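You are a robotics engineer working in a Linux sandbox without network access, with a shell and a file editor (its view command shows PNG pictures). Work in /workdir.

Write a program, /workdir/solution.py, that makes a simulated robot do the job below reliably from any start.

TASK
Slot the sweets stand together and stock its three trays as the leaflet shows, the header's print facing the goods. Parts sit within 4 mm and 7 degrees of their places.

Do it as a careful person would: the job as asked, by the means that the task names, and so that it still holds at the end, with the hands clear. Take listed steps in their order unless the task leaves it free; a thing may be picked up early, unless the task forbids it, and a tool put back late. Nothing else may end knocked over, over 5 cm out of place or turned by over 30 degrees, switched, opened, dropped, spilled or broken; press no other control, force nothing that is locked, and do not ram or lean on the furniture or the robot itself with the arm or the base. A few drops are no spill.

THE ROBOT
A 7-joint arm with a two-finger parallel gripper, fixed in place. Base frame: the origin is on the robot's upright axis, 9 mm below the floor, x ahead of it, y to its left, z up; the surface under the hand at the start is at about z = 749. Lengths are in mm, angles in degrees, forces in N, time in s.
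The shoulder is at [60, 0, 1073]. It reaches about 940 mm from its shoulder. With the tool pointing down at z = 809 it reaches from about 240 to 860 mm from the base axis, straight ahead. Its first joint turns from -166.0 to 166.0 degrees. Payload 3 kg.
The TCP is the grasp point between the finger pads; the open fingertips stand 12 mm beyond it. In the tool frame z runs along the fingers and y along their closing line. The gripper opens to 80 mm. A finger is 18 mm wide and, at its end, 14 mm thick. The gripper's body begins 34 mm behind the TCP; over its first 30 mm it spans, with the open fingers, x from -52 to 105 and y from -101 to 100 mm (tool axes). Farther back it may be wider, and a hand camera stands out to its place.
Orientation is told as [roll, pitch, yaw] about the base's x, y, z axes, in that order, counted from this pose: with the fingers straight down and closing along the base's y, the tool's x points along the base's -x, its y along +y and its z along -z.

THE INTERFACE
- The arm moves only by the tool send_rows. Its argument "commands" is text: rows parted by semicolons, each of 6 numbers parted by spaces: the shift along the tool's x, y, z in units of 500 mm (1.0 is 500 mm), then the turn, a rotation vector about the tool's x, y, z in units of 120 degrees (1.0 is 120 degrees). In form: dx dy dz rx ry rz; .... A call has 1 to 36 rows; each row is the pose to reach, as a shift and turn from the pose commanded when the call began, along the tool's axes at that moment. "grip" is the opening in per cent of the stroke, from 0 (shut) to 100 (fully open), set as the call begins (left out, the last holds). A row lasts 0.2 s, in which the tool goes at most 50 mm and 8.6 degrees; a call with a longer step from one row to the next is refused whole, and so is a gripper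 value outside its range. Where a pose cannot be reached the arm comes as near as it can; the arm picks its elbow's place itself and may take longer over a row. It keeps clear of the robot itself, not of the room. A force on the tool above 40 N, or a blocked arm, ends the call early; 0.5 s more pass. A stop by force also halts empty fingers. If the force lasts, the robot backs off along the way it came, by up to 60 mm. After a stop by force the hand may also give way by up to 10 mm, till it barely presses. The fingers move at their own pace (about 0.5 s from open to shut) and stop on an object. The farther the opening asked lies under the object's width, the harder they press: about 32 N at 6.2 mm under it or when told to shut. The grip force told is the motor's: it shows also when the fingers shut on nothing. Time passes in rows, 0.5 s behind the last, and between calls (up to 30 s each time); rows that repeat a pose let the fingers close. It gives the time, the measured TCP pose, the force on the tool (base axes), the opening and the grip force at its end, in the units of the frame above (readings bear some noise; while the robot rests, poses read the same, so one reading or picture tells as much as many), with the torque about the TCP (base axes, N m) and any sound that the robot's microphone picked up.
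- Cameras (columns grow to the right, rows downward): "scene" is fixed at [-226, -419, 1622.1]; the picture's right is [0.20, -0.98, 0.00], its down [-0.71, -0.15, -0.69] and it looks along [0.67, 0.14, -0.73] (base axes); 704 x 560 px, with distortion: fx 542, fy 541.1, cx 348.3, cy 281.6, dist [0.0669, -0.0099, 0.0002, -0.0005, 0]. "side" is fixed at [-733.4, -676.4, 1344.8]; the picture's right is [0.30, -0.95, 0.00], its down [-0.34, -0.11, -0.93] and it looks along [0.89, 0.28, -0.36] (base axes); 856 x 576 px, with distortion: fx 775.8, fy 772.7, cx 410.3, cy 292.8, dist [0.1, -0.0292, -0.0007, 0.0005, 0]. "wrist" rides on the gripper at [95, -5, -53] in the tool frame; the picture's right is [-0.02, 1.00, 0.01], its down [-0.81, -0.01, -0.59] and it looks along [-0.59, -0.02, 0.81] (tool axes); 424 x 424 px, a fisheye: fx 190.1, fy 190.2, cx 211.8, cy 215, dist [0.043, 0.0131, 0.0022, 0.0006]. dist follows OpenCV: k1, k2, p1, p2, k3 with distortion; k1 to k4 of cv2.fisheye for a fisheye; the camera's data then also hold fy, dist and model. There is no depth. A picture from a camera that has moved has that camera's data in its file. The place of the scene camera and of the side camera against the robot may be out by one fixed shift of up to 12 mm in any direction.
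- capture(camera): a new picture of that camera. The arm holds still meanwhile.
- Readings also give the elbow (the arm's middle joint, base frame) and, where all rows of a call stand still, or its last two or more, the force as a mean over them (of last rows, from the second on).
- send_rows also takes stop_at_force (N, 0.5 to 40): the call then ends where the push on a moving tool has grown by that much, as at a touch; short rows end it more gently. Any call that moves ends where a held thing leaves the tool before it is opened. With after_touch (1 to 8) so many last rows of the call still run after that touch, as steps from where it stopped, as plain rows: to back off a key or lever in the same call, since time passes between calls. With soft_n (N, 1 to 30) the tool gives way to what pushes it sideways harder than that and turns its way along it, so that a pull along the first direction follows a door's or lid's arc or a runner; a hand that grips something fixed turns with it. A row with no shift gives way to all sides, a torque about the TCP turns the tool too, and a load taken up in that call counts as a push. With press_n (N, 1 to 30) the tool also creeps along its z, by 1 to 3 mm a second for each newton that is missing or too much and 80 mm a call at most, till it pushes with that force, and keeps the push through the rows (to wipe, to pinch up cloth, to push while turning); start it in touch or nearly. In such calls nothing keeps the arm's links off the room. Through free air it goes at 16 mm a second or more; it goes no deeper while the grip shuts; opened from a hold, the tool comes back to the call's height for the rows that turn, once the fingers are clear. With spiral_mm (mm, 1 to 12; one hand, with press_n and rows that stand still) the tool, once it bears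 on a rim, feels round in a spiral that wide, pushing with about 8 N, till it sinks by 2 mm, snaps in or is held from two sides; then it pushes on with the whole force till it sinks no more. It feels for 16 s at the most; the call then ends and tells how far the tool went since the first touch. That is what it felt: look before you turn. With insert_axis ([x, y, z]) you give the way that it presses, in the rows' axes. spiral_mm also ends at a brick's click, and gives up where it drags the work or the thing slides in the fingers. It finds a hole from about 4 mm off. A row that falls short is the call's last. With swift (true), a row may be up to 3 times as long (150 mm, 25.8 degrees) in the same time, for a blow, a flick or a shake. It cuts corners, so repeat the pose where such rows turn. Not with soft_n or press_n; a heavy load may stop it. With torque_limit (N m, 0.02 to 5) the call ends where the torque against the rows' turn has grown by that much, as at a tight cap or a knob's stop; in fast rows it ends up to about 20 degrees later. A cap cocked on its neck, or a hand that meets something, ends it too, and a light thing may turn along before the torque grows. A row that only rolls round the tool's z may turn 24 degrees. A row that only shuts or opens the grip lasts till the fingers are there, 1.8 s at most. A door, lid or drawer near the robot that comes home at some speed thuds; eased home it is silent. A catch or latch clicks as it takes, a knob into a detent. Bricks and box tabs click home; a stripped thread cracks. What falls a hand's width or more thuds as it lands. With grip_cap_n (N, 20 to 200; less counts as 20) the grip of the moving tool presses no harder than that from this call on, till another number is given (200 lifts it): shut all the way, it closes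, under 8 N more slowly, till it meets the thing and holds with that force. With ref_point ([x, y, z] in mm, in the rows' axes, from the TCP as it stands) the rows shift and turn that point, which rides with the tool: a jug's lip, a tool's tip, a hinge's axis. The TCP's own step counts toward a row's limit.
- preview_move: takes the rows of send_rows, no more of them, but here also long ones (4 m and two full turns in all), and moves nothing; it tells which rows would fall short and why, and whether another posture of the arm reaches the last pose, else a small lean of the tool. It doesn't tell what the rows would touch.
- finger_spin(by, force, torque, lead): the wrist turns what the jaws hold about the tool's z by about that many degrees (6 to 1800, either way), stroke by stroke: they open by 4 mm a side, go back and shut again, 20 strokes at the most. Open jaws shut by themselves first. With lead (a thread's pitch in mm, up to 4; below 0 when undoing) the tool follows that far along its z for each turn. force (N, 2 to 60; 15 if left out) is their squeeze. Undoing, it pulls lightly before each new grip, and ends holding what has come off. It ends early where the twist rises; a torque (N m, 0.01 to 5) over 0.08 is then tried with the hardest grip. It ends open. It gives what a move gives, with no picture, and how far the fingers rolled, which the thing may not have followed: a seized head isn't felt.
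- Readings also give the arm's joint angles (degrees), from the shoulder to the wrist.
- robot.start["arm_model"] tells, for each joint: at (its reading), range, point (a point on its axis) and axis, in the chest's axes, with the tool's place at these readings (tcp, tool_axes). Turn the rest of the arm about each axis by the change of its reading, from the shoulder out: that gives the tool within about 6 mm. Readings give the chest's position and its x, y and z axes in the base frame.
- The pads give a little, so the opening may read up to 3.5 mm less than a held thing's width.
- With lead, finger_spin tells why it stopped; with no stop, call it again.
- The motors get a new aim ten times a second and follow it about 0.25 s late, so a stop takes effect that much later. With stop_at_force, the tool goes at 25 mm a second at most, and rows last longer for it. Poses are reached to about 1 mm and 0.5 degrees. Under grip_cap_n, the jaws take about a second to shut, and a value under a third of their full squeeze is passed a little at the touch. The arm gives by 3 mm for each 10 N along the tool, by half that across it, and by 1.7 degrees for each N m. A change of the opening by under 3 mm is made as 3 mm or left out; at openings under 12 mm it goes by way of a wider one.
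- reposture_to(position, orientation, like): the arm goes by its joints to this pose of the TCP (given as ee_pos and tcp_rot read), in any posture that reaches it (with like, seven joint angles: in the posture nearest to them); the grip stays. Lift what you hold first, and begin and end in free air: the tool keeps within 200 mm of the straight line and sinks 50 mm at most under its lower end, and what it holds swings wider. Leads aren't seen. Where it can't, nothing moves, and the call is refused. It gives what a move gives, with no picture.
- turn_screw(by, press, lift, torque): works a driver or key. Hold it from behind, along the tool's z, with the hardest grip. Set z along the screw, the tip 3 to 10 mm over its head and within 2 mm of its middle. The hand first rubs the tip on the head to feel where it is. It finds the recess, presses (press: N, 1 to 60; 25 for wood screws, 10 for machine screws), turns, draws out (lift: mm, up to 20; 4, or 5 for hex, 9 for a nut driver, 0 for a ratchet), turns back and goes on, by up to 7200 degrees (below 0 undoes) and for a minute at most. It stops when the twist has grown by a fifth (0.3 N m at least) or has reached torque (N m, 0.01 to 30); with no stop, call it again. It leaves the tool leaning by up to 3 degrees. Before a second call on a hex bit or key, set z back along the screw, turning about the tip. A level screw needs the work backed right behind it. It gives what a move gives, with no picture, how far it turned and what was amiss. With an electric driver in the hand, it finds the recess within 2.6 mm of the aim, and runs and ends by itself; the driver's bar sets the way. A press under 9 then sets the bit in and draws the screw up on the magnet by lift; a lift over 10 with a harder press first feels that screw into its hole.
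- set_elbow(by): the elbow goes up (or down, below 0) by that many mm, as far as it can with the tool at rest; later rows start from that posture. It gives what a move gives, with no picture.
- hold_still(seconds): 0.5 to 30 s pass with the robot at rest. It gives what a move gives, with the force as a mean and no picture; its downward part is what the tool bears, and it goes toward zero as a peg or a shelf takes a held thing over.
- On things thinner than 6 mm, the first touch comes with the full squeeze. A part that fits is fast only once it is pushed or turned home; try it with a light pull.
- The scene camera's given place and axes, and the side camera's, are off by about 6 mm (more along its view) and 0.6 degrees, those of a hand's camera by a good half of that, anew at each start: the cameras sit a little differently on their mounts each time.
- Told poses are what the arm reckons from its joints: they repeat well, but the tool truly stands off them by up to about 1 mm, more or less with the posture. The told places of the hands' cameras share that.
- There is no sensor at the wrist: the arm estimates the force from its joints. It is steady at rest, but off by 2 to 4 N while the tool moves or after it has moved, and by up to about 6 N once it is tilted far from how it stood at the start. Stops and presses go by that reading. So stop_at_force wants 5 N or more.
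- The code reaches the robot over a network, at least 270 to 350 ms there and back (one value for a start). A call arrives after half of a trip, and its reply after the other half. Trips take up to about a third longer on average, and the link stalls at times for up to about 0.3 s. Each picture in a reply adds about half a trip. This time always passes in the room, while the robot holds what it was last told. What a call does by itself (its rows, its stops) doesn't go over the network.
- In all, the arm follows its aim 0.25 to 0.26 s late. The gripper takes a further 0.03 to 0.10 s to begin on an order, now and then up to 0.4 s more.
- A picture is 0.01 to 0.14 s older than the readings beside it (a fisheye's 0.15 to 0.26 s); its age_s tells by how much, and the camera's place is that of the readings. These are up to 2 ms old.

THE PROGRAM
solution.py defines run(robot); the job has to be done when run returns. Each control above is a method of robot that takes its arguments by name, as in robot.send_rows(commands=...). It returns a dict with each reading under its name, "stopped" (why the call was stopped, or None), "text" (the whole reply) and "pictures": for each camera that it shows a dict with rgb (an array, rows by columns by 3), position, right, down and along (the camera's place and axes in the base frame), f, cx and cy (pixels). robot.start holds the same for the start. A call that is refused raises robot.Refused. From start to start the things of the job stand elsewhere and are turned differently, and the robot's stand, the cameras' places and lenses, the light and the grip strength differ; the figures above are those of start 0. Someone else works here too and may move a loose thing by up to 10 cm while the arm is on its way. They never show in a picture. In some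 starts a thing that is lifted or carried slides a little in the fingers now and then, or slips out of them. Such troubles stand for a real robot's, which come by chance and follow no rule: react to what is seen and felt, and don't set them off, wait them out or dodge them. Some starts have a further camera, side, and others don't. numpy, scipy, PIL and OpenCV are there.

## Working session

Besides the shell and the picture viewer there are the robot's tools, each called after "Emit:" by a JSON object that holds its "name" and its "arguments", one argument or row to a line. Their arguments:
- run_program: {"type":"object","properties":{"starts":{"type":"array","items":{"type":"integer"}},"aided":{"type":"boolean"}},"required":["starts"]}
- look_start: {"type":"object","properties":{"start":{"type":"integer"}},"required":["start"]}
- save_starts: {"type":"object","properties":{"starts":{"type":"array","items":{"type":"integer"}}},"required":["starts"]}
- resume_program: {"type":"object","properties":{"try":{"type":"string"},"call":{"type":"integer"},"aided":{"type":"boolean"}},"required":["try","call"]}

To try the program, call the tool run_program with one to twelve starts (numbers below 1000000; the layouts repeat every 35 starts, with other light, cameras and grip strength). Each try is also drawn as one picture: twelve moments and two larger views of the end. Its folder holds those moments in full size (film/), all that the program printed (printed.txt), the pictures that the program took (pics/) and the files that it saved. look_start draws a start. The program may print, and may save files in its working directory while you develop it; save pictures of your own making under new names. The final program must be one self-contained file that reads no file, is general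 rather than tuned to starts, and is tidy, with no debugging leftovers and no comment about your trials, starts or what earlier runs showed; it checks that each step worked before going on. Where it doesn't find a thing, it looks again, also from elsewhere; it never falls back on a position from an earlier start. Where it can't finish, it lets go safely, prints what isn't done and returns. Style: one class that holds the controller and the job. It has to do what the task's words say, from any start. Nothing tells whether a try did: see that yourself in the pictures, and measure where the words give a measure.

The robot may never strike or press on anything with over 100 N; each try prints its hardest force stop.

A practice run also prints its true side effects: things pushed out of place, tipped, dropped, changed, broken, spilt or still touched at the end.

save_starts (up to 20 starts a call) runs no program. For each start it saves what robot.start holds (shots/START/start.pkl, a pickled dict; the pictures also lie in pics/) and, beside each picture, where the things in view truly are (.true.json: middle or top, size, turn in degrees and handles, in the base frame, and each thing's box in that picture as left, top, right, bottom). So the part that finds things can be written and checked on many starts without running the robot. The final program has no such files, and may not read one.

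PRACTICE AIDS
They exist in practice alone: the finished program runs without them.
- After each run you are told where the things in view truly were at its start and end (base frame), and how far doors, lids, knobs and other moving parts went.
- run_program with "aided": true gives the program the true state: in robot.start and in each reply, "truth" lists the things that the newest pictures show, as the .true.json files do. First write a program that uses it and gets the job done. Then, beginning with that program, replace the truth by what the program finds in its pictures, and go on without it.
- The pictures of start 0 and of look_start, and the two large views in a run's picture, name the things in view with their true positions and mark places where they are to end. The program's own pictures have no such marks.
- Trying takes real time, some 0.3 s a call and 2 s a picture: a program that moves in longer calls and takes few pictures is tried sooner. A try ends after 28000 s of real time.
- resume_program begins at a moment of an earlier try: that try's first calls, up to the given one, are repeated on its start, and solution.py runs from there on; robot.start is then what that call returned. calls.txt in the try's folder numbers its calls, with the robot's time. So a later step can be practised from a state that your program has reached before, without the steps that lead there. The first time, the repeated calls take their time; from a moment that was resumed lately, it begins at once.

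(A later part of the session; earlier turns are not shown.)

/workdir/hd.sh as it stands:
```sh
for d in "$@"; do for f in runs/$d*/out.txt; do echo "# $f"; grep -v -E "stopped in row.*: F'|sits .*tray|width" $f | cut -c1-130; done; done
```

Emit:
{"name": "resume_program", "arguments": {
  "try": "041_start14",
  "call": 217
}}

```text
start 14: the program ran to its end; ended at 585 s after 35 calls; force stops 0; side effects: none; picture: runs/046_start14/film.png
truly, at the start (base frame, mm): side board middle [487.0, 563.0, 836.0], turned 34.0 degrees; side board middle [515.0, 582.0, 836.0], turned 34.0 degrees; white stand tray middle [216.0, 527.0, 754.0], turned -61.0 degrees; mint gum pack middle [663.0, 5.0, 773.0], turned -45.0 degrees; mint gum pack middle [715.0, -160.0, 773.0], turned -28.0 degrees; lemon drop pack middle [557.0, -155.0, 773.0], turned -123.0 degrees; cherry drop pack middle [340.0, 143.0, 773.0], turned 84.0 degrees; cherry drop pack middle [789.0, -115.0, 773.0], turned 68.0 degrees; black stand tray middle [126.0, 506.0, 754.0], turned -66.0 degrees; hazelnut tube middle [707.0, 175.0, 781.0], turned -76.0 degrees; peanut tube middle [722.0, -4.0, 781.0], turned 166.0 degrees; raisin tube middle [419.0, -7.0, 781.0], turned -99.0 degrees; peanut tube middle [487.0, 87.0, 781.0], turned 27.0 degrees; hazelnut tube middle [350.0, 218.0, 781.0], turned -149.0 degrees; brown stand tray middle [290.0, 583.0, 754.0], turned -70.0 degrees; rose delight pack middle [588.0, 17.0, 780.0], turned 56.0 degrees
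truly, at the end (base frame, mm): side board middle [496.0, 155.0, 835.0], turned -80.0 degrees; side board middle [454.0, 387.0, 835.0], turned -80.0 degrees; white stand tray middle [412.0, 260.0, 783.0], turned -80.0 degrees; mint gum pack middle [663.0, 5.0, 773.0], turned -45.0 degrees; mint gum pack middle [715.0, -160.0, 773.0], turned -28.0 degrees; lemon drop pack middle [557.0, -155.0, 773.0], turned -123.0 degrees; cherry drop pack middle [340.0, 143.0, 773.0], turned 84.0 degrees; cherry drop pack middle [789.0, -115.0, 773.0], turned 68.0 degrees; black stand tray middle [462.0, 268.0, 812.0], turned -80.0 degrees; hazelnut tube middle [707.0, 175.0, 781.0], turned -76.0 degrees; peanut tube middle [722.0, -4.0, 781.0], turned 166.0 degrees; raisin tube middle [419.0, -7.0, 781.0], turned -99.0 degrees; peanut tube middle [487.0, 87.0, 781.0], turned 27.0 degrees; hazelnut tube middle [350.0, 218.0, 781.0], turned -149.0 degrees; brown stand tray middle [511.0, 277.0, 841.0], turned 100.0 degrees; rose delight pack middle [588.0, 17.0, 780.0], turned 56.0 degrees
```

```bash
cd /workdir && sh hd.sh 044 045 046
```

```text
# runs/044_start11/out.txt
== header @0 t=578 cpu=2
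   plan header cost 28.1 open 18/10 rise 0.0 [0.0, 88.7, 89.7, 0.0, -12.0, -90.0] [811.0, 68.0, -247.0, 11.0, -5.0, 68.0]
   gate [122   0] [0. 0.] True [-0.5  0.2 -4.5] 3.0
   gate [-122    0] [0. 0.] True [ 0.9  0.2 -5.1] 5.0
   plan header cost 3.8 open 18/10 rise 0.0 [0.0, 29.6, 89.7, 0.0, 0.0, 90.0] [716.0, 59.0, -80.0, -1.0, -0.0, 80.0]
   SLID 26 [0.0, 0.1, 7.7, -0.2, -0.9, -0.2]
   gate [122  25] [0. 0.] False [ 1.9 -0.8  0. ] 14.4
   gate [122  25] [0.  1.2] False [ 0.3  1.4 -1.2] 12.3
   SLID 34 [-0.1, -0.2, 3.4, 0.2, -1.5, -0.1]
   gate [122  25] [ 0.  -1.2] True [ 0.7 -1.8 -3.2] 6.3
   gate [122  25] [0.7 0. ] True [ 0.6  0.3 -2.8] 10.0
   gate [122  25] [-0.7  0. ] True [-0.7 -0.9 -5. ] 7.8
   SLID 43 [-1.5, -0.4, 5.3, 0.4, -4.6, 0.0]
   gate [-122   25] [0. 0.] True [-0.6  0.1 -4.8] 3.1
   gate [122  25] [0.  2.4] True [ 0.1  2.2 -4.3] 5.9
   gate [-122   25] [0.  1.2] False [-0.3  0.6 -2.7] 13.0
   gate [-122   25] [ 0.  -1.2] False [ 0.3 -1.8 -2.4] 6.9
   gate [-122   25] [0.7 0. ] False [ 1.2  0.7 -2.4] 6.9
   gate [-122   25] [-0.7  0. ] False [ 0.   0.4 -1.8] 5.9
   SLID 65 [-0.4, -0.1, 2.7, 0.1, -7.2, -0.2]
   gate [122  25] [ 0.  -2.4] True [ 0.7 -2.5 -4.6] 6.9
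   SLID 68 [-1.2, 0.0, 2.8, 0.1, -4.6, -0.1]
   gate [122  25] [1.4 0. ] True [ 0.9  0.7 -4.5] 3.3
   gate [-122   25] [0.  2.4] True [ 0.2  2.5 -2.8] 5.2
   off [ 1.5  4.1 11.1 -0.1 -0.4 -0. ] [0.7, -1.1, -0.5]
   ends [11.1 11.3]
   sits header [0.63 0.92] [ 0.1 11.3 25.2] [ 0.  -0.2]
Setback: the header does not sit right
FOUND True []
== header @94 t=824 cpu=18
   plan header cost 3.7 open 18/10 rise 0.0 [0.0, 29.6, 89.7, 0.0, 0.0, 90.0] [720.0, 60.0, -95.0, -0.0, -0.0, 79.0]
   SLID 107 [-0.8, -0.9, 7.8, 0.5, -3.0, -0.1]
   gate [122   0] [0. 0.] True [ 1.4 -0.5 -5.7] 1.3
   gate [-122    0] [0. 0.] True [ 0.3  0.8 -5.4] 4.5
   gate [122  25] [0. 0.] True [-0.4  0.1 -5.1] 5.6
   gate [-122   25] [0. 0.] True [ 0.8  0.1 -2.9] 10.9
   off [ 2.  -0.3 17.  -0.8 -0.5  0. ] [1.7, -3.1, 0.8]
   ends [15.7 19.1]
Setback: the header has caught on the rim
FOUND True []
   gate [122   0] [0. 0.] True [ 0.2  0.1 -6.5] 1.8
   gate [-122    0] [0. 0.] True [ 0.9 -0.7 -5.7] 2.8
   gate [122  25] [0. 0.] True [-0.2 -1.5 -4. ] 2.8
   gate [-122   25] [0. 0.] True [ 0.7  0.4 -4.3] 2.3
   off [-0.1 -2.7 -3.7 -1.   0.2 -0.3] [1.7, 0.0, 1.1]
   sits header [1.02 0.49] [ 0.7 -0.2  0. ] [ 0.  -0.2]
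   print 0.37 0.0
== END @153 t=962 cpu=36
# runs/045_start31/out.txt
== header @0 t=583 cpu=2
   plan header cost 20.8 open 18/10 rise 0.0 [0.0, -59.9, 90.8, 0.0, -20.0, 90.0] [827.0, 25.0, -235.0, 14.0, -14.0, 47.0]
   gate [122   0] [0. 0.] True [-0.  -0.9 -4.9] 1.1
   gate [-122    0] [0. 0.] True [-0.2 -0.  -6.7] 4.9
   plan header cost 3.5 open 18/10 rise 0.0 [0.0, 29.9, 90.8, 0.0, 0.0, 90.0] [687.0, 15.0, -65.0, 2.0, -1.0, 74.0]
   SLID 24 [-0.0, 0.3, 13.3, -0.0, -2.0, -0.1]
   gate [122  25] [0. 0.] True [ 0.7 -1.3 -6.1] 0.6
   SLID 27 [-0.3, -0.0, 3.3, -0.1, -3.0, 0.1]
   gate [-122   25] [0. 0.] True [ 0.2  0.1 -4.1] -0.3
   gate [122  25] [0.  1.2] True [-0.4  1.9 -4.5] 1.7
   SLID 33 [-0.2, -0.2, 2.6, 0.2, -3.8, -0.2]
   gate [122  25] [ 0.  -1.2] False [ 1.4 -0.7 -1.6] 10.8
   SLID 37 [0.2, 0.1, 0.1, 0.3, -6.6, -0.0]
   gate [122  25] [0.7 0. ] True [ 1.6  0.2 -4.2] 3.1
   SLID 40 [0.5, 0.1, -1.0, 0.2, -6.1, -0.0]
   gate [122  25] [-0.7  0. ] True [-0.7  0.  -4.1] 0.3
   SLID 43 [-0.9, 0.2, 3.5, -0.1, -4.3, 0.2]
   gate [122  25] [0.  2.4] True [-0.2  2.  -6.2] 2.4
   SLID 46 [-0.6, 0.0, -0.7, 0.0, -0.9, 0.1]
   gate [-122   25] [0.  1.2] True [-0.5  2.1 -4.4] 0.1
   off [-0.5  0.1 -1.4 -0.5 -0.2 -0.2] [-0.4, 0.7, 3.1]
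   sits header [1.05 0.51] [0.3 1.  0. ] [ 0.  -0.5]
   print 0.41 0.0
== END @57 t=729 cpu=14
# runs/046_start14/out.txt
== header @0 t=504 cpu=2
   plan header cost 4.4 open 18/10 rise 0.0 [0.0, 29.0, 87.9, 0.0, 0.0, 90.0] [763.0, 49.0, -237.0, -0.0, -0.0, -105.0]
   gate [122   0] [0. 0.] True [-0.2 -0.1 -6.8] 0.4
   gate [-122    0] [0. 0.] True [-0.1  0.5 -5.6] 2.8
   SLID 18 [0.1, -0.0, -0.9, -0.0, 0.9, -0.0]
   gate [-122    0] [0. 0.] True [-0.8 -0.4 -4. ] 3.7
   gate [122  25] [0. 0.] True [-0.5 -0.  -5.7] 0.1
   gate [-122   25] [0. 0.] True [-0.5  0.6 -4.8] 1.5
   off [-0.7  1.2  1.1 -0.4 -0.1  0.1] [-1.9, 0.3, 8.8]
   sits header [1.02 0.56] [-0.1  0.2 -0. ] [-0.  -0.2]
   print 0.6 0.0
== END @35 t=584 cpu=11
```

```bash
cd /workdir && ls && wc -l src/*.py && cat build.sh
```

```text
__pycache__
build.sh
cases.pkl
clouds.pkl
common.py
dev.py
devrun.py
ed.py
fin.py
final.py
fit2.pkl
fit2b.pkl
gates.py
hd.sh
m.py
meas.py
mode
off.py
pics
rep.sh
runs
shots
sim.py
sol.py
solution.py
src
start0
stub_drop.py
stub_drop2.py
stub_drop3.py
stub_full.py
stub_hd.py
stub_lay.py
stub_part.py
stub_res.py
stub_slip.py
t1.py
t10.py
t11.py
t12.py
t13.py
t14.py
t15.py
t16.py
t17.py
t18.py
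t19.py
t2.py
t20.py
t21.py
t22.py
t23.py
t24.py
t25.py
t25a.py
t26.py
t27.py
t28.py
t29.py
t3.py
t30.py
t4.py
t5.py
t6.py
t7.py
t8.py
t9.py
v
   270 src/a_head.py
   204 src/b_optics.py
   328 src/c_see.py
   202 src/d_move.py
   336 src/e_find.py
   584 src/f_handle.py
  1924 total
cat src/*.py > sol.py
grep -v 'print("   ' sol.py > final.py
python3 -c "import sol,final"
```

```bash
cd /workdir && cat src/a_head.py src/b_optics.py
```

```text
"""Slots the sweets stand together and stocks it as its leaflet shows.

Every part has an edge model. The models are found in the hand camera's pictures and fitted to
them, which also gives the table's height, the kit's size and the error of the camera's mount.
Lengths are in mm and angles in degrees; a pose is a 4 x 4 matrix in the robot's base frame.
"""
import contextlib
import functools
import itertools
from collections import Counter

import cv2
import numpy as np
from numpy.linalg import inv, norm
from scipy.ndimage import distance_transform_edt
from scipy.optimize import linear_sum_assignment
from scipy.spatial import Delaunay, cKDTree
from scipy.spatial.transform import Rotation

X, Y, Z = np.eye(3)


class Record:
    """Named values."""

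    def __init__(self, **values):
        self.__dict__.update(values)


# ------------------------------------------------------------------------------------ geometry

def shift(x=0.0, y=0.0, z=0.0):
    pose = np.eye(4)
    pose[:3, 3] = x, y, z
    return pose


def turn(vector):
    """The pose that turns about a rotation vector."""
    pose = np.eye(4)
    pose[:3, :3] = cv2.Rodrigues(np.radians(np.asarray(vector, float)))[0]
    return pose


def about(pose, change):
    """A change that is given in a pose's frame, told in the base frame."""
    return pose @ change @ inv(pose)


def motion(six):
    """The pose of a shift and a rotation vector."""
    return shift(*six[:3]) @ turn(six[3:])


def amount(pose):
    """The shift and the rotation vector of a pose."""
    return np.r_[pose[:3, 3], Rotation.from_matrix(pose[:3, :3]).as_rotvec(degrees=True)]


def carried(pose, points):
    return np.asarray(points, float) @ pose[:3, :3].T + pose[:3, 3]


def heading(vector):
    return np.degrees(np.arctan2(vector[1], vector[0]))


def wrapped(angle, period=360):
    return (angle + period / 2) % period - period / 2


def tilt(up):
    """The rotation vector of the least turn that takes the upright to a direction."""
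    axis = np.array([-up[1], up[0], 0])
    return axis * np.degrees(np.arctan2(norm(axis), up[2])) / (norm(axis) + 1e-12)


def upright(pose):
    return pose[2, 2] > 0.9


def levelled(pose):
    """The pose itself if it is upright, else a level one in its place with x the way it has fallen."""
    return pose if upright(pose) else shift(*pose[:3, 3]) @ turn(heading(pose[:3, 2]) * Z)


def arch(heights):
    """Heights that rise a step early, sink a step late and do not dip in between."""
    padded = np.pad(heights, 1, "edge")
    heights = np.maximum.reduce([padded[:-2], heights, padded[2:]])
    return np.minimum(np.maximum.accumulate(heights), np.maximum.accumulate(heights[::-1])[::-1])


def block(x, y, depth, width, low, high):
    """The lowest and the highest corner of an upright block round (x, y)."""
    return [[x - depth / 2, y - width / 2, low], [x + depth / 2, y + width / 2, high]]


def box_corners(boxes):
    return boxes[:, list(itertools.product((0, 1), repeat=3)), [0, 1, 2]]


def depth_in(boxes, points):
    """How deep each point lies in the nearest of the boxes; below 0 outside them."""
    over = np.maximum(boxes[:, 0] - points[:, None], points[:, None] - boxes[:, 1])
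    return -(norm(np.maximum(over, 0), axis=2) + np.minimum(over.max(2), 0)).min(1)


def blocked(boxes, points, eye):
    """Which points the boxes hide from the eye."""
    rays = eye - points
    slope = 1 / np.where(abs(rays) < 1e-9, 1e-9, rays)
    hidden = np.zeros(len(points), bool)
    for low, high in boxes:
        a, b = (low + 0.05 - points) * slope, (high - 0.05 - points) * slope
        hidden |= np.minimum(a, b).max(1).clip(0) < np.maximum(a, b).min(1).clip(None, 1)
    return hidden


def skin(boxes, step):
    """Points all over the faces of the boxes."""
    points = []
    for low, high in boxes:
        lines = [np.linspace(a, b, int((b - a) / step) + 2) for a, b in zip(low, high)]
        grid = np.stack(np.meshgrid(*lines), -1).reshape(-1, 3)
        points.append(grid[((grid == low) | (grid == high)).any(1)])
    return np.vstack(points)


def patch(x, y, depth, width, height):
    """Points all over a level rectangle."""
    return np.unique(skin(np.array([block(x, y, depth, width, height, height)]), 5), axis=0)


def shape(solids, cuts=(), rings=(), least=1):
    """The model of a body of blocks: points along its edges (at least so many on each), their
    directions, and its bulk."""
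    blocks = np.array(list(solids) + list(cuts), float)
    lines = [np.unique(blocks[:, :, k].round(3)) for k in range(3)]
    middles = np.stack(np.meshgrid(*[(g[1:] + g[:-1]) / 2 for g in lines], indexing="ij"), -1)
    filled = np.zeros(middles.shape[:3], bool)
    for number, (low, high) in enumerate(blocks):
        filled[((middles > low) & (middles < high)).all(-1)] = number < len(solids)

    points, ways = [], []
    for k, (a, b) in enumerate([(1, 2), (0, 2), (0, 1)]):
        cells = np.moveaxis(np.pad(filled, 1).astype(int), k, 2)
        runs = np.diff((np.diff(np.diff(cells, axis=0), axis=1) != 0).astype(int), axis=2)
        for (i, j, first), (_, _, last) in zip(np.argwhere(runs > 0), np.argwhere(runs < 0)):
            low, high = lines[k][first] + 1.5, lines[k][last] - 1.5
            count = max(least, int((high - low) / 2))
            edge = np.zeros((count, 3))
            edge[:, a], edge[:, b] = lines[a][i], lines[b][j]
            edge[:, k] = low + (np.arange(count) + 0.5) / count * (high - low)
            points.append(edge)
            ways.append(np.tile(np.eye(3)[k], (count, 1)))
    angles = np.linspace(0, 2 * np.pi, 48, endpoint=False)[:, None]
    for *centre, radius in rings:
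        points.append(centre + radius * (np.cos(angles) * X + np.sin(angles) * Y))
        ways.append(np.cos(angles) * Y - np.sin(angles) * X)

    boxes, left = [], filled.copy()
    while left.any():
        low = np.argwhere(left)[0]
        high = low + 1
        for step in np.eye(3, dtype=int):
            while ((high + step <= filled.shape).all()
                   and filled[tuple(map(slice, low, high + step))].all()):
                high += step
        left[tuple(map(slice, low, high))] = False
        boxes.append([[g[i] for g, i in zip(lines, corner)] for corner in (low, high)])
    return Record(points=np.vstack(points), ways=np.vstack(ways), boxes=np.array(boxes),
                  size=np.array([g[-1] - g[0] for g in lines]), round=False)


def tube_shape(diameter, height):
    solids = [block(0, 0, diameter * np.cos(a), diameter * np.sin(a), 0, height)
              for a in np.radians([15, 30, 45, 60, 75])]
    model = shape(solids, rings=[(0, 0, z, diameter / 2) for z in (0, height)])
    return Record(points=model.points[-96:], ways=model.ways[-96:], boxes=np.array(solids),
                  size=np.array([diameter, diameter, height], float), round=True)


def tray_shape(pockets=(), rings=()):
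    slots = [block(0, y, 25.4, 7.4, 0, 5) for y in SIDES]
    return shape([block(0, 0, 48, 231, 0, 21), block(0, 0, 48, 270, 0, 5)],
                 slots + list(pockets), rings)


@functools.lru_cache
def falls(model):
    """The ways in which goods or a board can lie on the table: their pose there and what they look like."""
    boxes = [block(0, 0, *model.size[:2], 0, model.size[2])] if model.round else model.boxes
    poses = [shift(-model.size[2] / 2, 0, model.size[abs(yaw) // 90] / 2) @ turn(90 * Y) @ turn(yaw * Z)
             for yaw in ((0,) if model.round else (90, -90) if model is BOARD else (0, 90))]
    return [(pose, shape(np.sort(carried(pose, boxes), axis=1))) for pose in poses]


def new_part(name, pose, seat=None):
    """A thing in the room. seat is its pose on the base, once it has been put there."""
    return Record(name=name, shape=SHAPES[name], pose=pose, seat=seat)


def set_poses(parts, poses):
    for part, pose in zip(parts, poses):
        part.pose = pose


# ------------------------------------------------------------------------------------- the kit
# Sizes are those of the kit's drawing; the real kit is this times a factor that is measured.
# A part's origin is the middle of its underside; on the stand, x runs to the back, y to the left.

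SIDES = (122, -122)
SLOT_FLOOR = 4
POST = 77
POCKET_FLOOR = 5
RACK_FLOOR = 5
RACK_PITCH = 35
FIVE, FOUR = (90, 45, 0, -45, -90), (84, 28, -28, -84)

BASE = shape([block(0, 0, 200, 280, 0, 18)],
             [block(0, y, 181.2, 6.6, SLOT_FLOOR, 18) for y in SIDES])
BOARD = shape([block(0, 0, 180, 6, 0, 26), block(25, 0, 130, 6, 0, 56),
               block(51, 0, 78, 6, 0, 86), block(POST, 0, 26, 6, 0, 180),
               block(-66, 0, 24, 6, 0, 40), block(-14, 0, 24, 6, 0, 70),
               block(38, 0, 24, 6, 0, 100)], [block(POST, 0, 4.8, 6, 155, 180)], least=8)
HEADER = shape([block(0, 0, 4, 270, 0, 100)], [block(0, y, 4, 7, 0, 25) for y in SIDES], least=16)
RACK = shape([block(0, 0, 100, 200, 0, 23.3)], [block(x, 0, 7, 182, RACK_FLOOR, 23.3) for x in (0, -RACK_PITCH)])
SMALL_PACK = shape([block(0, 0, 21.1, 39.1, 0, 60.2)])
LARGE_PACK = shape([block(0, 0, 31, 50, 0, 75.3)])
TUBE = tube_shape(34.2, 76)

SHEET_HEIGHT, SHEET_WIDTH, SHEET_SLOPE = 320, 452, 60
SHEET_SIZES = np.array([0.88, 0.96])
PANEL, PANEL_SCALE = np.array([50, -139, 0]), 0.365
LEAFLET = shape([block(SHEET_HEIGHT / 2, 0, SHEET_HEIGHT, SHEET_WIDTH, -0.2, 0),
                 block(*PANEL[:2], *PANEL_SCALE * BASE.size[:2], 0, 0.1)])
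LEAFLET.boxes = np.array([block(x, 0, 8, SHEET_WIDTH, -0.2, 0) for x in range(4, SHEET_HEIGHT, 8)])

TIERS = [
    Record(tray="white tray", x=-66, z=26, pockets=FIVE, between=47.7, goods=SMALL_PACK,
           shape=tray_shape([block(0, y, 24.3, 42.3, POCKET_FLOOR, 21) for y in FIVE]),
           stock=["mint pack"] * 2 + ["lemon pack"] + ["cherry pack"] * 2),
    Record(tray="black tray", x=-14, z=56, pockets=FIVE, between=59, goods=TUBE,
           shape=tray_shape(rings=[(0, y, 21, 18) for y in FIVE]),
           stock=["hazelnut tube"] * 2 + ["peanut tube"] * 2 + ["raisin tube"]),
    Record(tray="brown tray", x=38, z=86, pockets=FOUR, between=58.8, goods=LARGE_PACK,
           shape=tray_shape([block(0, y, 34.3, 53.2, POCKET_FLOOR, 21) for y in FOUR]),
           stock=["rose pack"] * 2 + ["pistachio pack"] * 2)]

TRAYS = [tier.tray for tier in TIERS]
GOODS = [name for tier in TIERS for name in tier.stock]
LOOSE = TRAYS + GOODS
BOARDS = ["side board"] * 2
SLOTTED = BOARDS + ["header"]
SHAPES = {"base": BASE, "side board": BOARD, "header": HEADER, "rack": RACK, "leaflet": LEAFLET,
          **{tier.tray: tier.shape for tier in TIERS},
          **{name: tier.goods for tier in TIERS for name in tier.stock}}
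BEARERS = {BOARD: BASE, HEADER: BOARD, **{tier.shape: BOARD for tier in TIERS},
           **{tier.goods: tier.shape for tier in TIERS}}

COLOURS = {"mint pack": (85, 176, 168), "lemon pack": (230, 220, 60), "cherry pack": (200, 52, 64),
           "hazelnut tube": (215, 112, 52), "peanut tube": (52, 78, 145),
           "raisin tube": (102, 67, 120), "rose pack": (225, 189, 194),
           "pistachio pack": (192, 204, 155), "white tray": (210, 205, 195),
           "black tray": (62, 61, 63), "brown tray": (112, 80, 60), "base": (205, 165, 108),
           "wood": (130, 95, 55), "paper": (185, 178, 170), "print": (100, 36, 46),
           "table": (65, 90, 110)}
# The share of its height at which the print on goods is least like their own colour.
MARKS = {name: 0.66 if name in ("cherry pack", "rose pack", "pistachio pack") else 0.2 for name in GOODS}


# ------------------------------------------------------------------------------------ the robot

FINGERS_DOWN = np.diag([-1.0, 1, -1, 1])
TIP = 12
STROKE = 80
CAMERA = np.array([90, 0, -52])
SIGHT = np.array([-0.3, 0, 0.954])
ROW_UNITS = np.array([500] * 3 + [120] * 3)
TURN_STEP = 0.5

UPPER_ARM, FOREARM, WRIST_OFFSET, HAND_LENGTH = 326.6, 392.8, 88, 207
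FOREARM_KINK, FOREARM_BULGE = 12, 55
SPAN = (232, 710)
LEAST_BEND = -25
MID_TWIST, EASY_TWIST, TWIST = 45, 150, 184
LINK = np.array([80 * p / norm(p) for p in skin(np.array([block(0, 0, 2, 2, -1, 1)]), 0.25) if p[2] <= 0])

RIG = (4, 4, 5, 0.4, 0.4, 0.4, 0.04, 15)
ON_TABLE = (3, 3, 0, 0, 0, 2)
NEAR, WIDE = (5, 3, 2, 2), (10, 8, 6, 4, 3, 2, 2)
HOVER = 45
GOODS_HEIGHT = 70
ROOM = 1300
TRAVEL_MARGIN = 18
HOPELESS = 1000


def told_pose(reading):
    pose = shift(*reading["ee_pos"])
    pose[:3, :3] = Rotation.from_euler("xyz", reading["tcp_rot"], degrees=True).as_matrix()
    return pose @ FINGERS_DOWN


def camera_pose(lens):
    pose = shift(*lens["position"])
    pose[:3, :3] = Rotation.from_matrix(np.column_stack([lens["right"], lens["down"], lens["along"]])).as_matrix()
    return pose


def hand_boxes(opening):
    """The bulk of the hand in the tool's frame; the fingers come first."""
    fingers = [block(0, side * (opening / 2 + middle), width, thick, low, high)
               for side in (1, -1)
               for middle, width, thick, low, high in [(7, 18, 14, -8, TIP), (11, 20, 18, -20, -8),
                                                       (15, 21, 24, -34, -20)]]
    return np.array(fingers + [
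        block(0, 0, 40, 204, -50, -34), block(0, 0, 54, 204, -105, -50),
        block(0, 0, 100, 190, -230, -105), block(-38, 0, 36, 42, -86, -45),
        block(90, 0, 40, 42, -88, -47), block(50, 0, 50, 20, -100, -68)])


@functools.lru_cache
def hand_skin(opening):
    """Points on the hand and on the camera's line of sight to what it holds."""
    boxes = hand_boxes(opening)
    return np.vstack([skin(boxes[:6], 4), skin(np.delete(boxes[6:], 2, 0), 6), skin(boxes[8:9], 15),
                      np.linspace(CAMERA, [20, 0, -10], 20)])


def hold(place, yaw, lean, width, cost, sink=0.0, forward=0.0):
    """A way to hold a part: where on it, the hand's turn and lean there, and what is between the fingers."""
    return Record(place=place, width=width, cost=cost,
                  pose=turn(yaw * Z) @ shift(forward, 0, -sink) @ turn(lean * Y) @ FINGERS_DOWN)


def usable(model, holds):
    """Those of the holds in which the part is clear of the hand's body and well clear of its camera."""
    def gaps(way):
        points = carried(inv(shift(*way.place) @ way.pose), skin(model.boxes, 8))
        return -depth_in(hand_boxes(0)[6:], points).max(), norm(points - CAMERA, axis=1).min()

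    return [way for way in holds if np.greater(gaps(way), (4, 22)).all()]


def reach_of_tips(lean):
    """How far under the TCP the fingertips of a leaning hand come."""
    return TIP * np.cos(np.radians(lean)) + 9 * abs(np.sin(np.radians(lean)))


def goods_holds(model):
    """Holds by the top; the bite is how far down the fingers come."""
    return [hold(model.size * Z, yaw, lean, model.size[1 - yaw // 90], 150 / bite - 5 + abs(lean) / 10,
                 bite - reach_of_tips(lean), lean / 7 * (abs(lean) > 40))
            for bite in (28, 20, 16, 12, 9.5) for lean in (0, -8, 8, -16, 16, -25, 25, -35, 35, -46)
            for yaw in ((0,) if model.round else (0, 90)) if bite > 6 + abs(lean) / 5]


def lying_holds(model):
    """Holds from above for goods that have fallen over."""
    holds = []
    for (pose, body), yaw, lean in itertools.product(falls(model), range(0, 360, 90), (0, -16, 16, -32, 32)):
        way = hold(model.size * Z / 2, yaw, lean, body.size[0 if yaw % 180 else 1], 15 + yaw % 180 / 15 + abs(lean) / 10,
                   min(24 - body.size[2] / 2, body.size[2] / 2 - 4) - reach_of_tips(lean))
        way.pose = turn(-amount(pose)[3:]) @ way.pose
        holds.append(way)
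    return holds


def tray_holds(tier):
    """Holds across a tray, and with the fingers in two of its pockets."""
    return [hold((0, y, 0), 90, lean, 48, abs(y) / 10 + abs(lean) / 10, -15 - abs(lean) / 10)
            for y in (0, 25, -25, 50, -50) for lean in range(-30, 31, 10)] + [
            hold((0, y, 21), 0, lean, tier.between, 6 + abs(y) / 10 + abs(lean) / 5)
            for y in tier.pockets[1:-1] for lean in (0, -8, 8)]


def board_holds():
    """Holds by the faces of the highest tab and of the post, across the post, and with only the
    fingertips across it, for a board that lies flat."""
    return [hold((x, 0, z), 0, lean, 6, (z - 84) * 0.7 - lean / 10)
            for x, lean in [(20, -20), (23, -26), (27, -26), (30, -32), (32, -39), (32, -46)]
            for z in (84, 88, 92, 94)] + [
            hold((POST, 0, 172), yaw, lean, 6, 8 + yaw / 20 + abs(lean) / 10)
            for yaw in (0, 180) for lean in (-40, -20, 0, 20)] + [
            hold((POST, 0, 170), yaw, lean, 26, 12 + abs(lean) / 10)
            for yaw in (90, -90) for lean in range(-45, 46, 15)] + [
            hold((POST, 0, z), yaw, lean, 26, z / 4, forward=np.sign(lean) * (reach_of_tips(90 - abs(lean)) - 1.5))
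            for z in (125, 165) for yaw in (90, -90) for lean in (45, -45, 54, -54, 90, -90)]


def header_holds():
    """Holds by the top edge; the best ones show the camera the far end."""
    return [hold((0, y * side, 91), 90 * side, lean, 4, (y / 30) ** 2 - y / 20 + abs(lean) / 6)
            for side in (1, -1) for y in range(-90, 91, 30) for lean in (-30, -20, -12, 0, 10, 20, 26)]


def gate(point, rim, depth, slack, nudges, sway=()):
    """A point of a part that has to get by depth past a rim, which lies so high over the point's
    place. It may be off by slack along x and y. The way in is searched with one nudge aside for
    each try, and with the shifts of sway on the way down."""
    return Record(point=np.array(point), rim=rim, depth=depth, slack=np.array(slack), nudges=nudges, sway=sway)


SPIRAL = np.array([np.sqrt(k) * np.array([np.cos(2.4 * k), np.sin(2.4 * k)]) for k in (0, *range(20))])
CROSS = np.array([(0, 0)] + [way for k in range(1, 6) for way in [(0, k), (0, -k), (k, 0), (-k, 0)]])
SWAY = [(x, y, z) for z in (-2, -3.3, -4.6) for x, y in [(0, 0), (2, 0), (-2, 0), (0, 0), (0, 2), (0, -2), (0, 0)]]

# twins are the turns after which a part is as good as before. A long part is tipped, so that it
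# passes its gates one at a time. drop is how far it may slide into its seat by itself where there
# is no room for the fingers, play how loosely it sits there, and doubt how much better a picture
# has to fit before the part counts as having slid in the fingers.
HANDLING = {
    BOARD: Record(
        twins=[0], tip=0 * X, drop=0, squeeze=200, doubt=0.12, play=(0.5, 0.2, 0.05, 1.2, 0.02, 0.1),
        rest=(1, 0.5, 0, 1.5, 0, 0.5), gates=[gate((0, 0, 0), 14, 7.5, (1.2, 0.4), SPIRAL * (0.4, 0.7))], askew=4 * Y,
        holds=usable(BOARD, board_holds())),
    HEADER: Record(
        twins=[0], tip=-2 * X, drop=0, squeeze=200, doubt=0.05, play=(0.5, 4, 0.05, 0.02, 0.5, 0.2),
        gates=[gate((0, y, 0), 50, 5.5, (0.3, 0.6), SPIRAL * (0, 1)) for y in SIDES] + [
               gate((0, y, 25), 25, 5.5, (0.3, 0.6), CROSS * (0.7, 1.2), SWAY) for y in SIDES], askew=6 * X, rest=(0.5, 2, 0, 0, 3, 0.5),
        holds=usable(HEADER, header_holds())),
    **{tier.shape: Record(
        twins=[0, 180], tip=-2 * X, drop=0, squeeze=200, doubt=0.05, play=(0.5, 1.5, 0.05, 0.02, 0.1, 0.2),
        gates=[gate((0, y, 0), 14, 5.5, (0.6, 0.5), SPIRAL[:10] * pitch)
               for y, pitch in zip(SIDES, [(0.5, 0.8), (0.8, 0.5)])], askew=3.3 * X,
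        rest=(1, 1, 0, 0, 0, 1), holds=usable(tier.shape, tray_holds(tier))) for tier in TIERS},
    **{tier.goods: Record(
        twins=range(0, 360, 10 if tier.goods.round else 180), tip=0 * X, drop=11.5, squeeze=20, doubt=0.12,
        play=(0.5, 0.5, 0.05, 0.2, 0.2, 0.5), gates=[gate((0, 0, 0), 16, 4.5, (0.5, 0.5), SPIRAL * 0.8)], askew=4 * Y,
        rest=(1, 1, 0, 0, 0, 1), holds=goods_holds(tier.goods) + lying_holds(tier.goods)) for tier in TIERS}}
PRESSES = [hold((0, 0, 0), yaw, lean, 0, abs(lean) / 3 + abs(wrapped(yaw, 180)) / 60, -reach_of_tips(lean))
           for yaw in range(0, 360, 15) for lean in range(-48, 49, 12)]


def project(lens, points):
    """Pixels of points that are given in the camera's frame."""
    x, y, z = np.moveaxis(points, -1, 0)
    k = lens.get("dist", np.zeros(5))
    if lens.get("model") == "fisheye":
        r = np.hypot(x, y) + 1e-9
        angle = np.arctan2(r, z)
        gain = angle * np.polyval([k[3], k[2], k[1], k[0], 1], angle ** 2) / r
        u, v = x * gain, y * gain
    else:
        a, b = x / z.clip(1), y / z.clip(1)
        r2 = (a * a + b * b).clip(0, 2)
        gain = np.polyval([k[4], k[1], k[0], 1], r2)
        u = a * gain + 2 * k[2] * a * b + k[3] * (r2 + 2 * a * a)
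        v = b * gain + 2 * k[3] * a * b + k[2] * (r2 + 2 * b * b)
    return np.stack([lens["f"] * u + lens["cx"], lens.get("fy", lens["f"]) * v + lens["cy"]], -1)


def sample(image, pixels, how=cv2.INTER_LINEAR):
    return cv2.remap(image, pixels.astype(np.float32), None, how)


def tint(rgb):
    """Colours as two figures for hue and saturation and a lesser one for brightness."""
    r, g, b = np.moveaxis(np.asarray(rgb, np.float32), -1, 0)
    value = np.maximum(np.maximum(r, g), b) + 6
    return np.stack([(r - (g + b) / 2) / value, 0.87 * (g - b) / value, 0.35 * np.log(value)], -1)


def likeness(tints, colour):
    return np.exp(-0.5 * ((tints - tint(colour)) ** 2).sum(-1) / 0.2 ** 2)


def top_face(model):
    """Points on the faces of a model that lie at its very top."""
    points = skin(model.boxes, 2.5)
    points = points[points[:, 2] > model.size[2] - 0.1]
    return points[(abs(points[:, :2]) < model.size[:2] / 2 - 1).all(1)]
```

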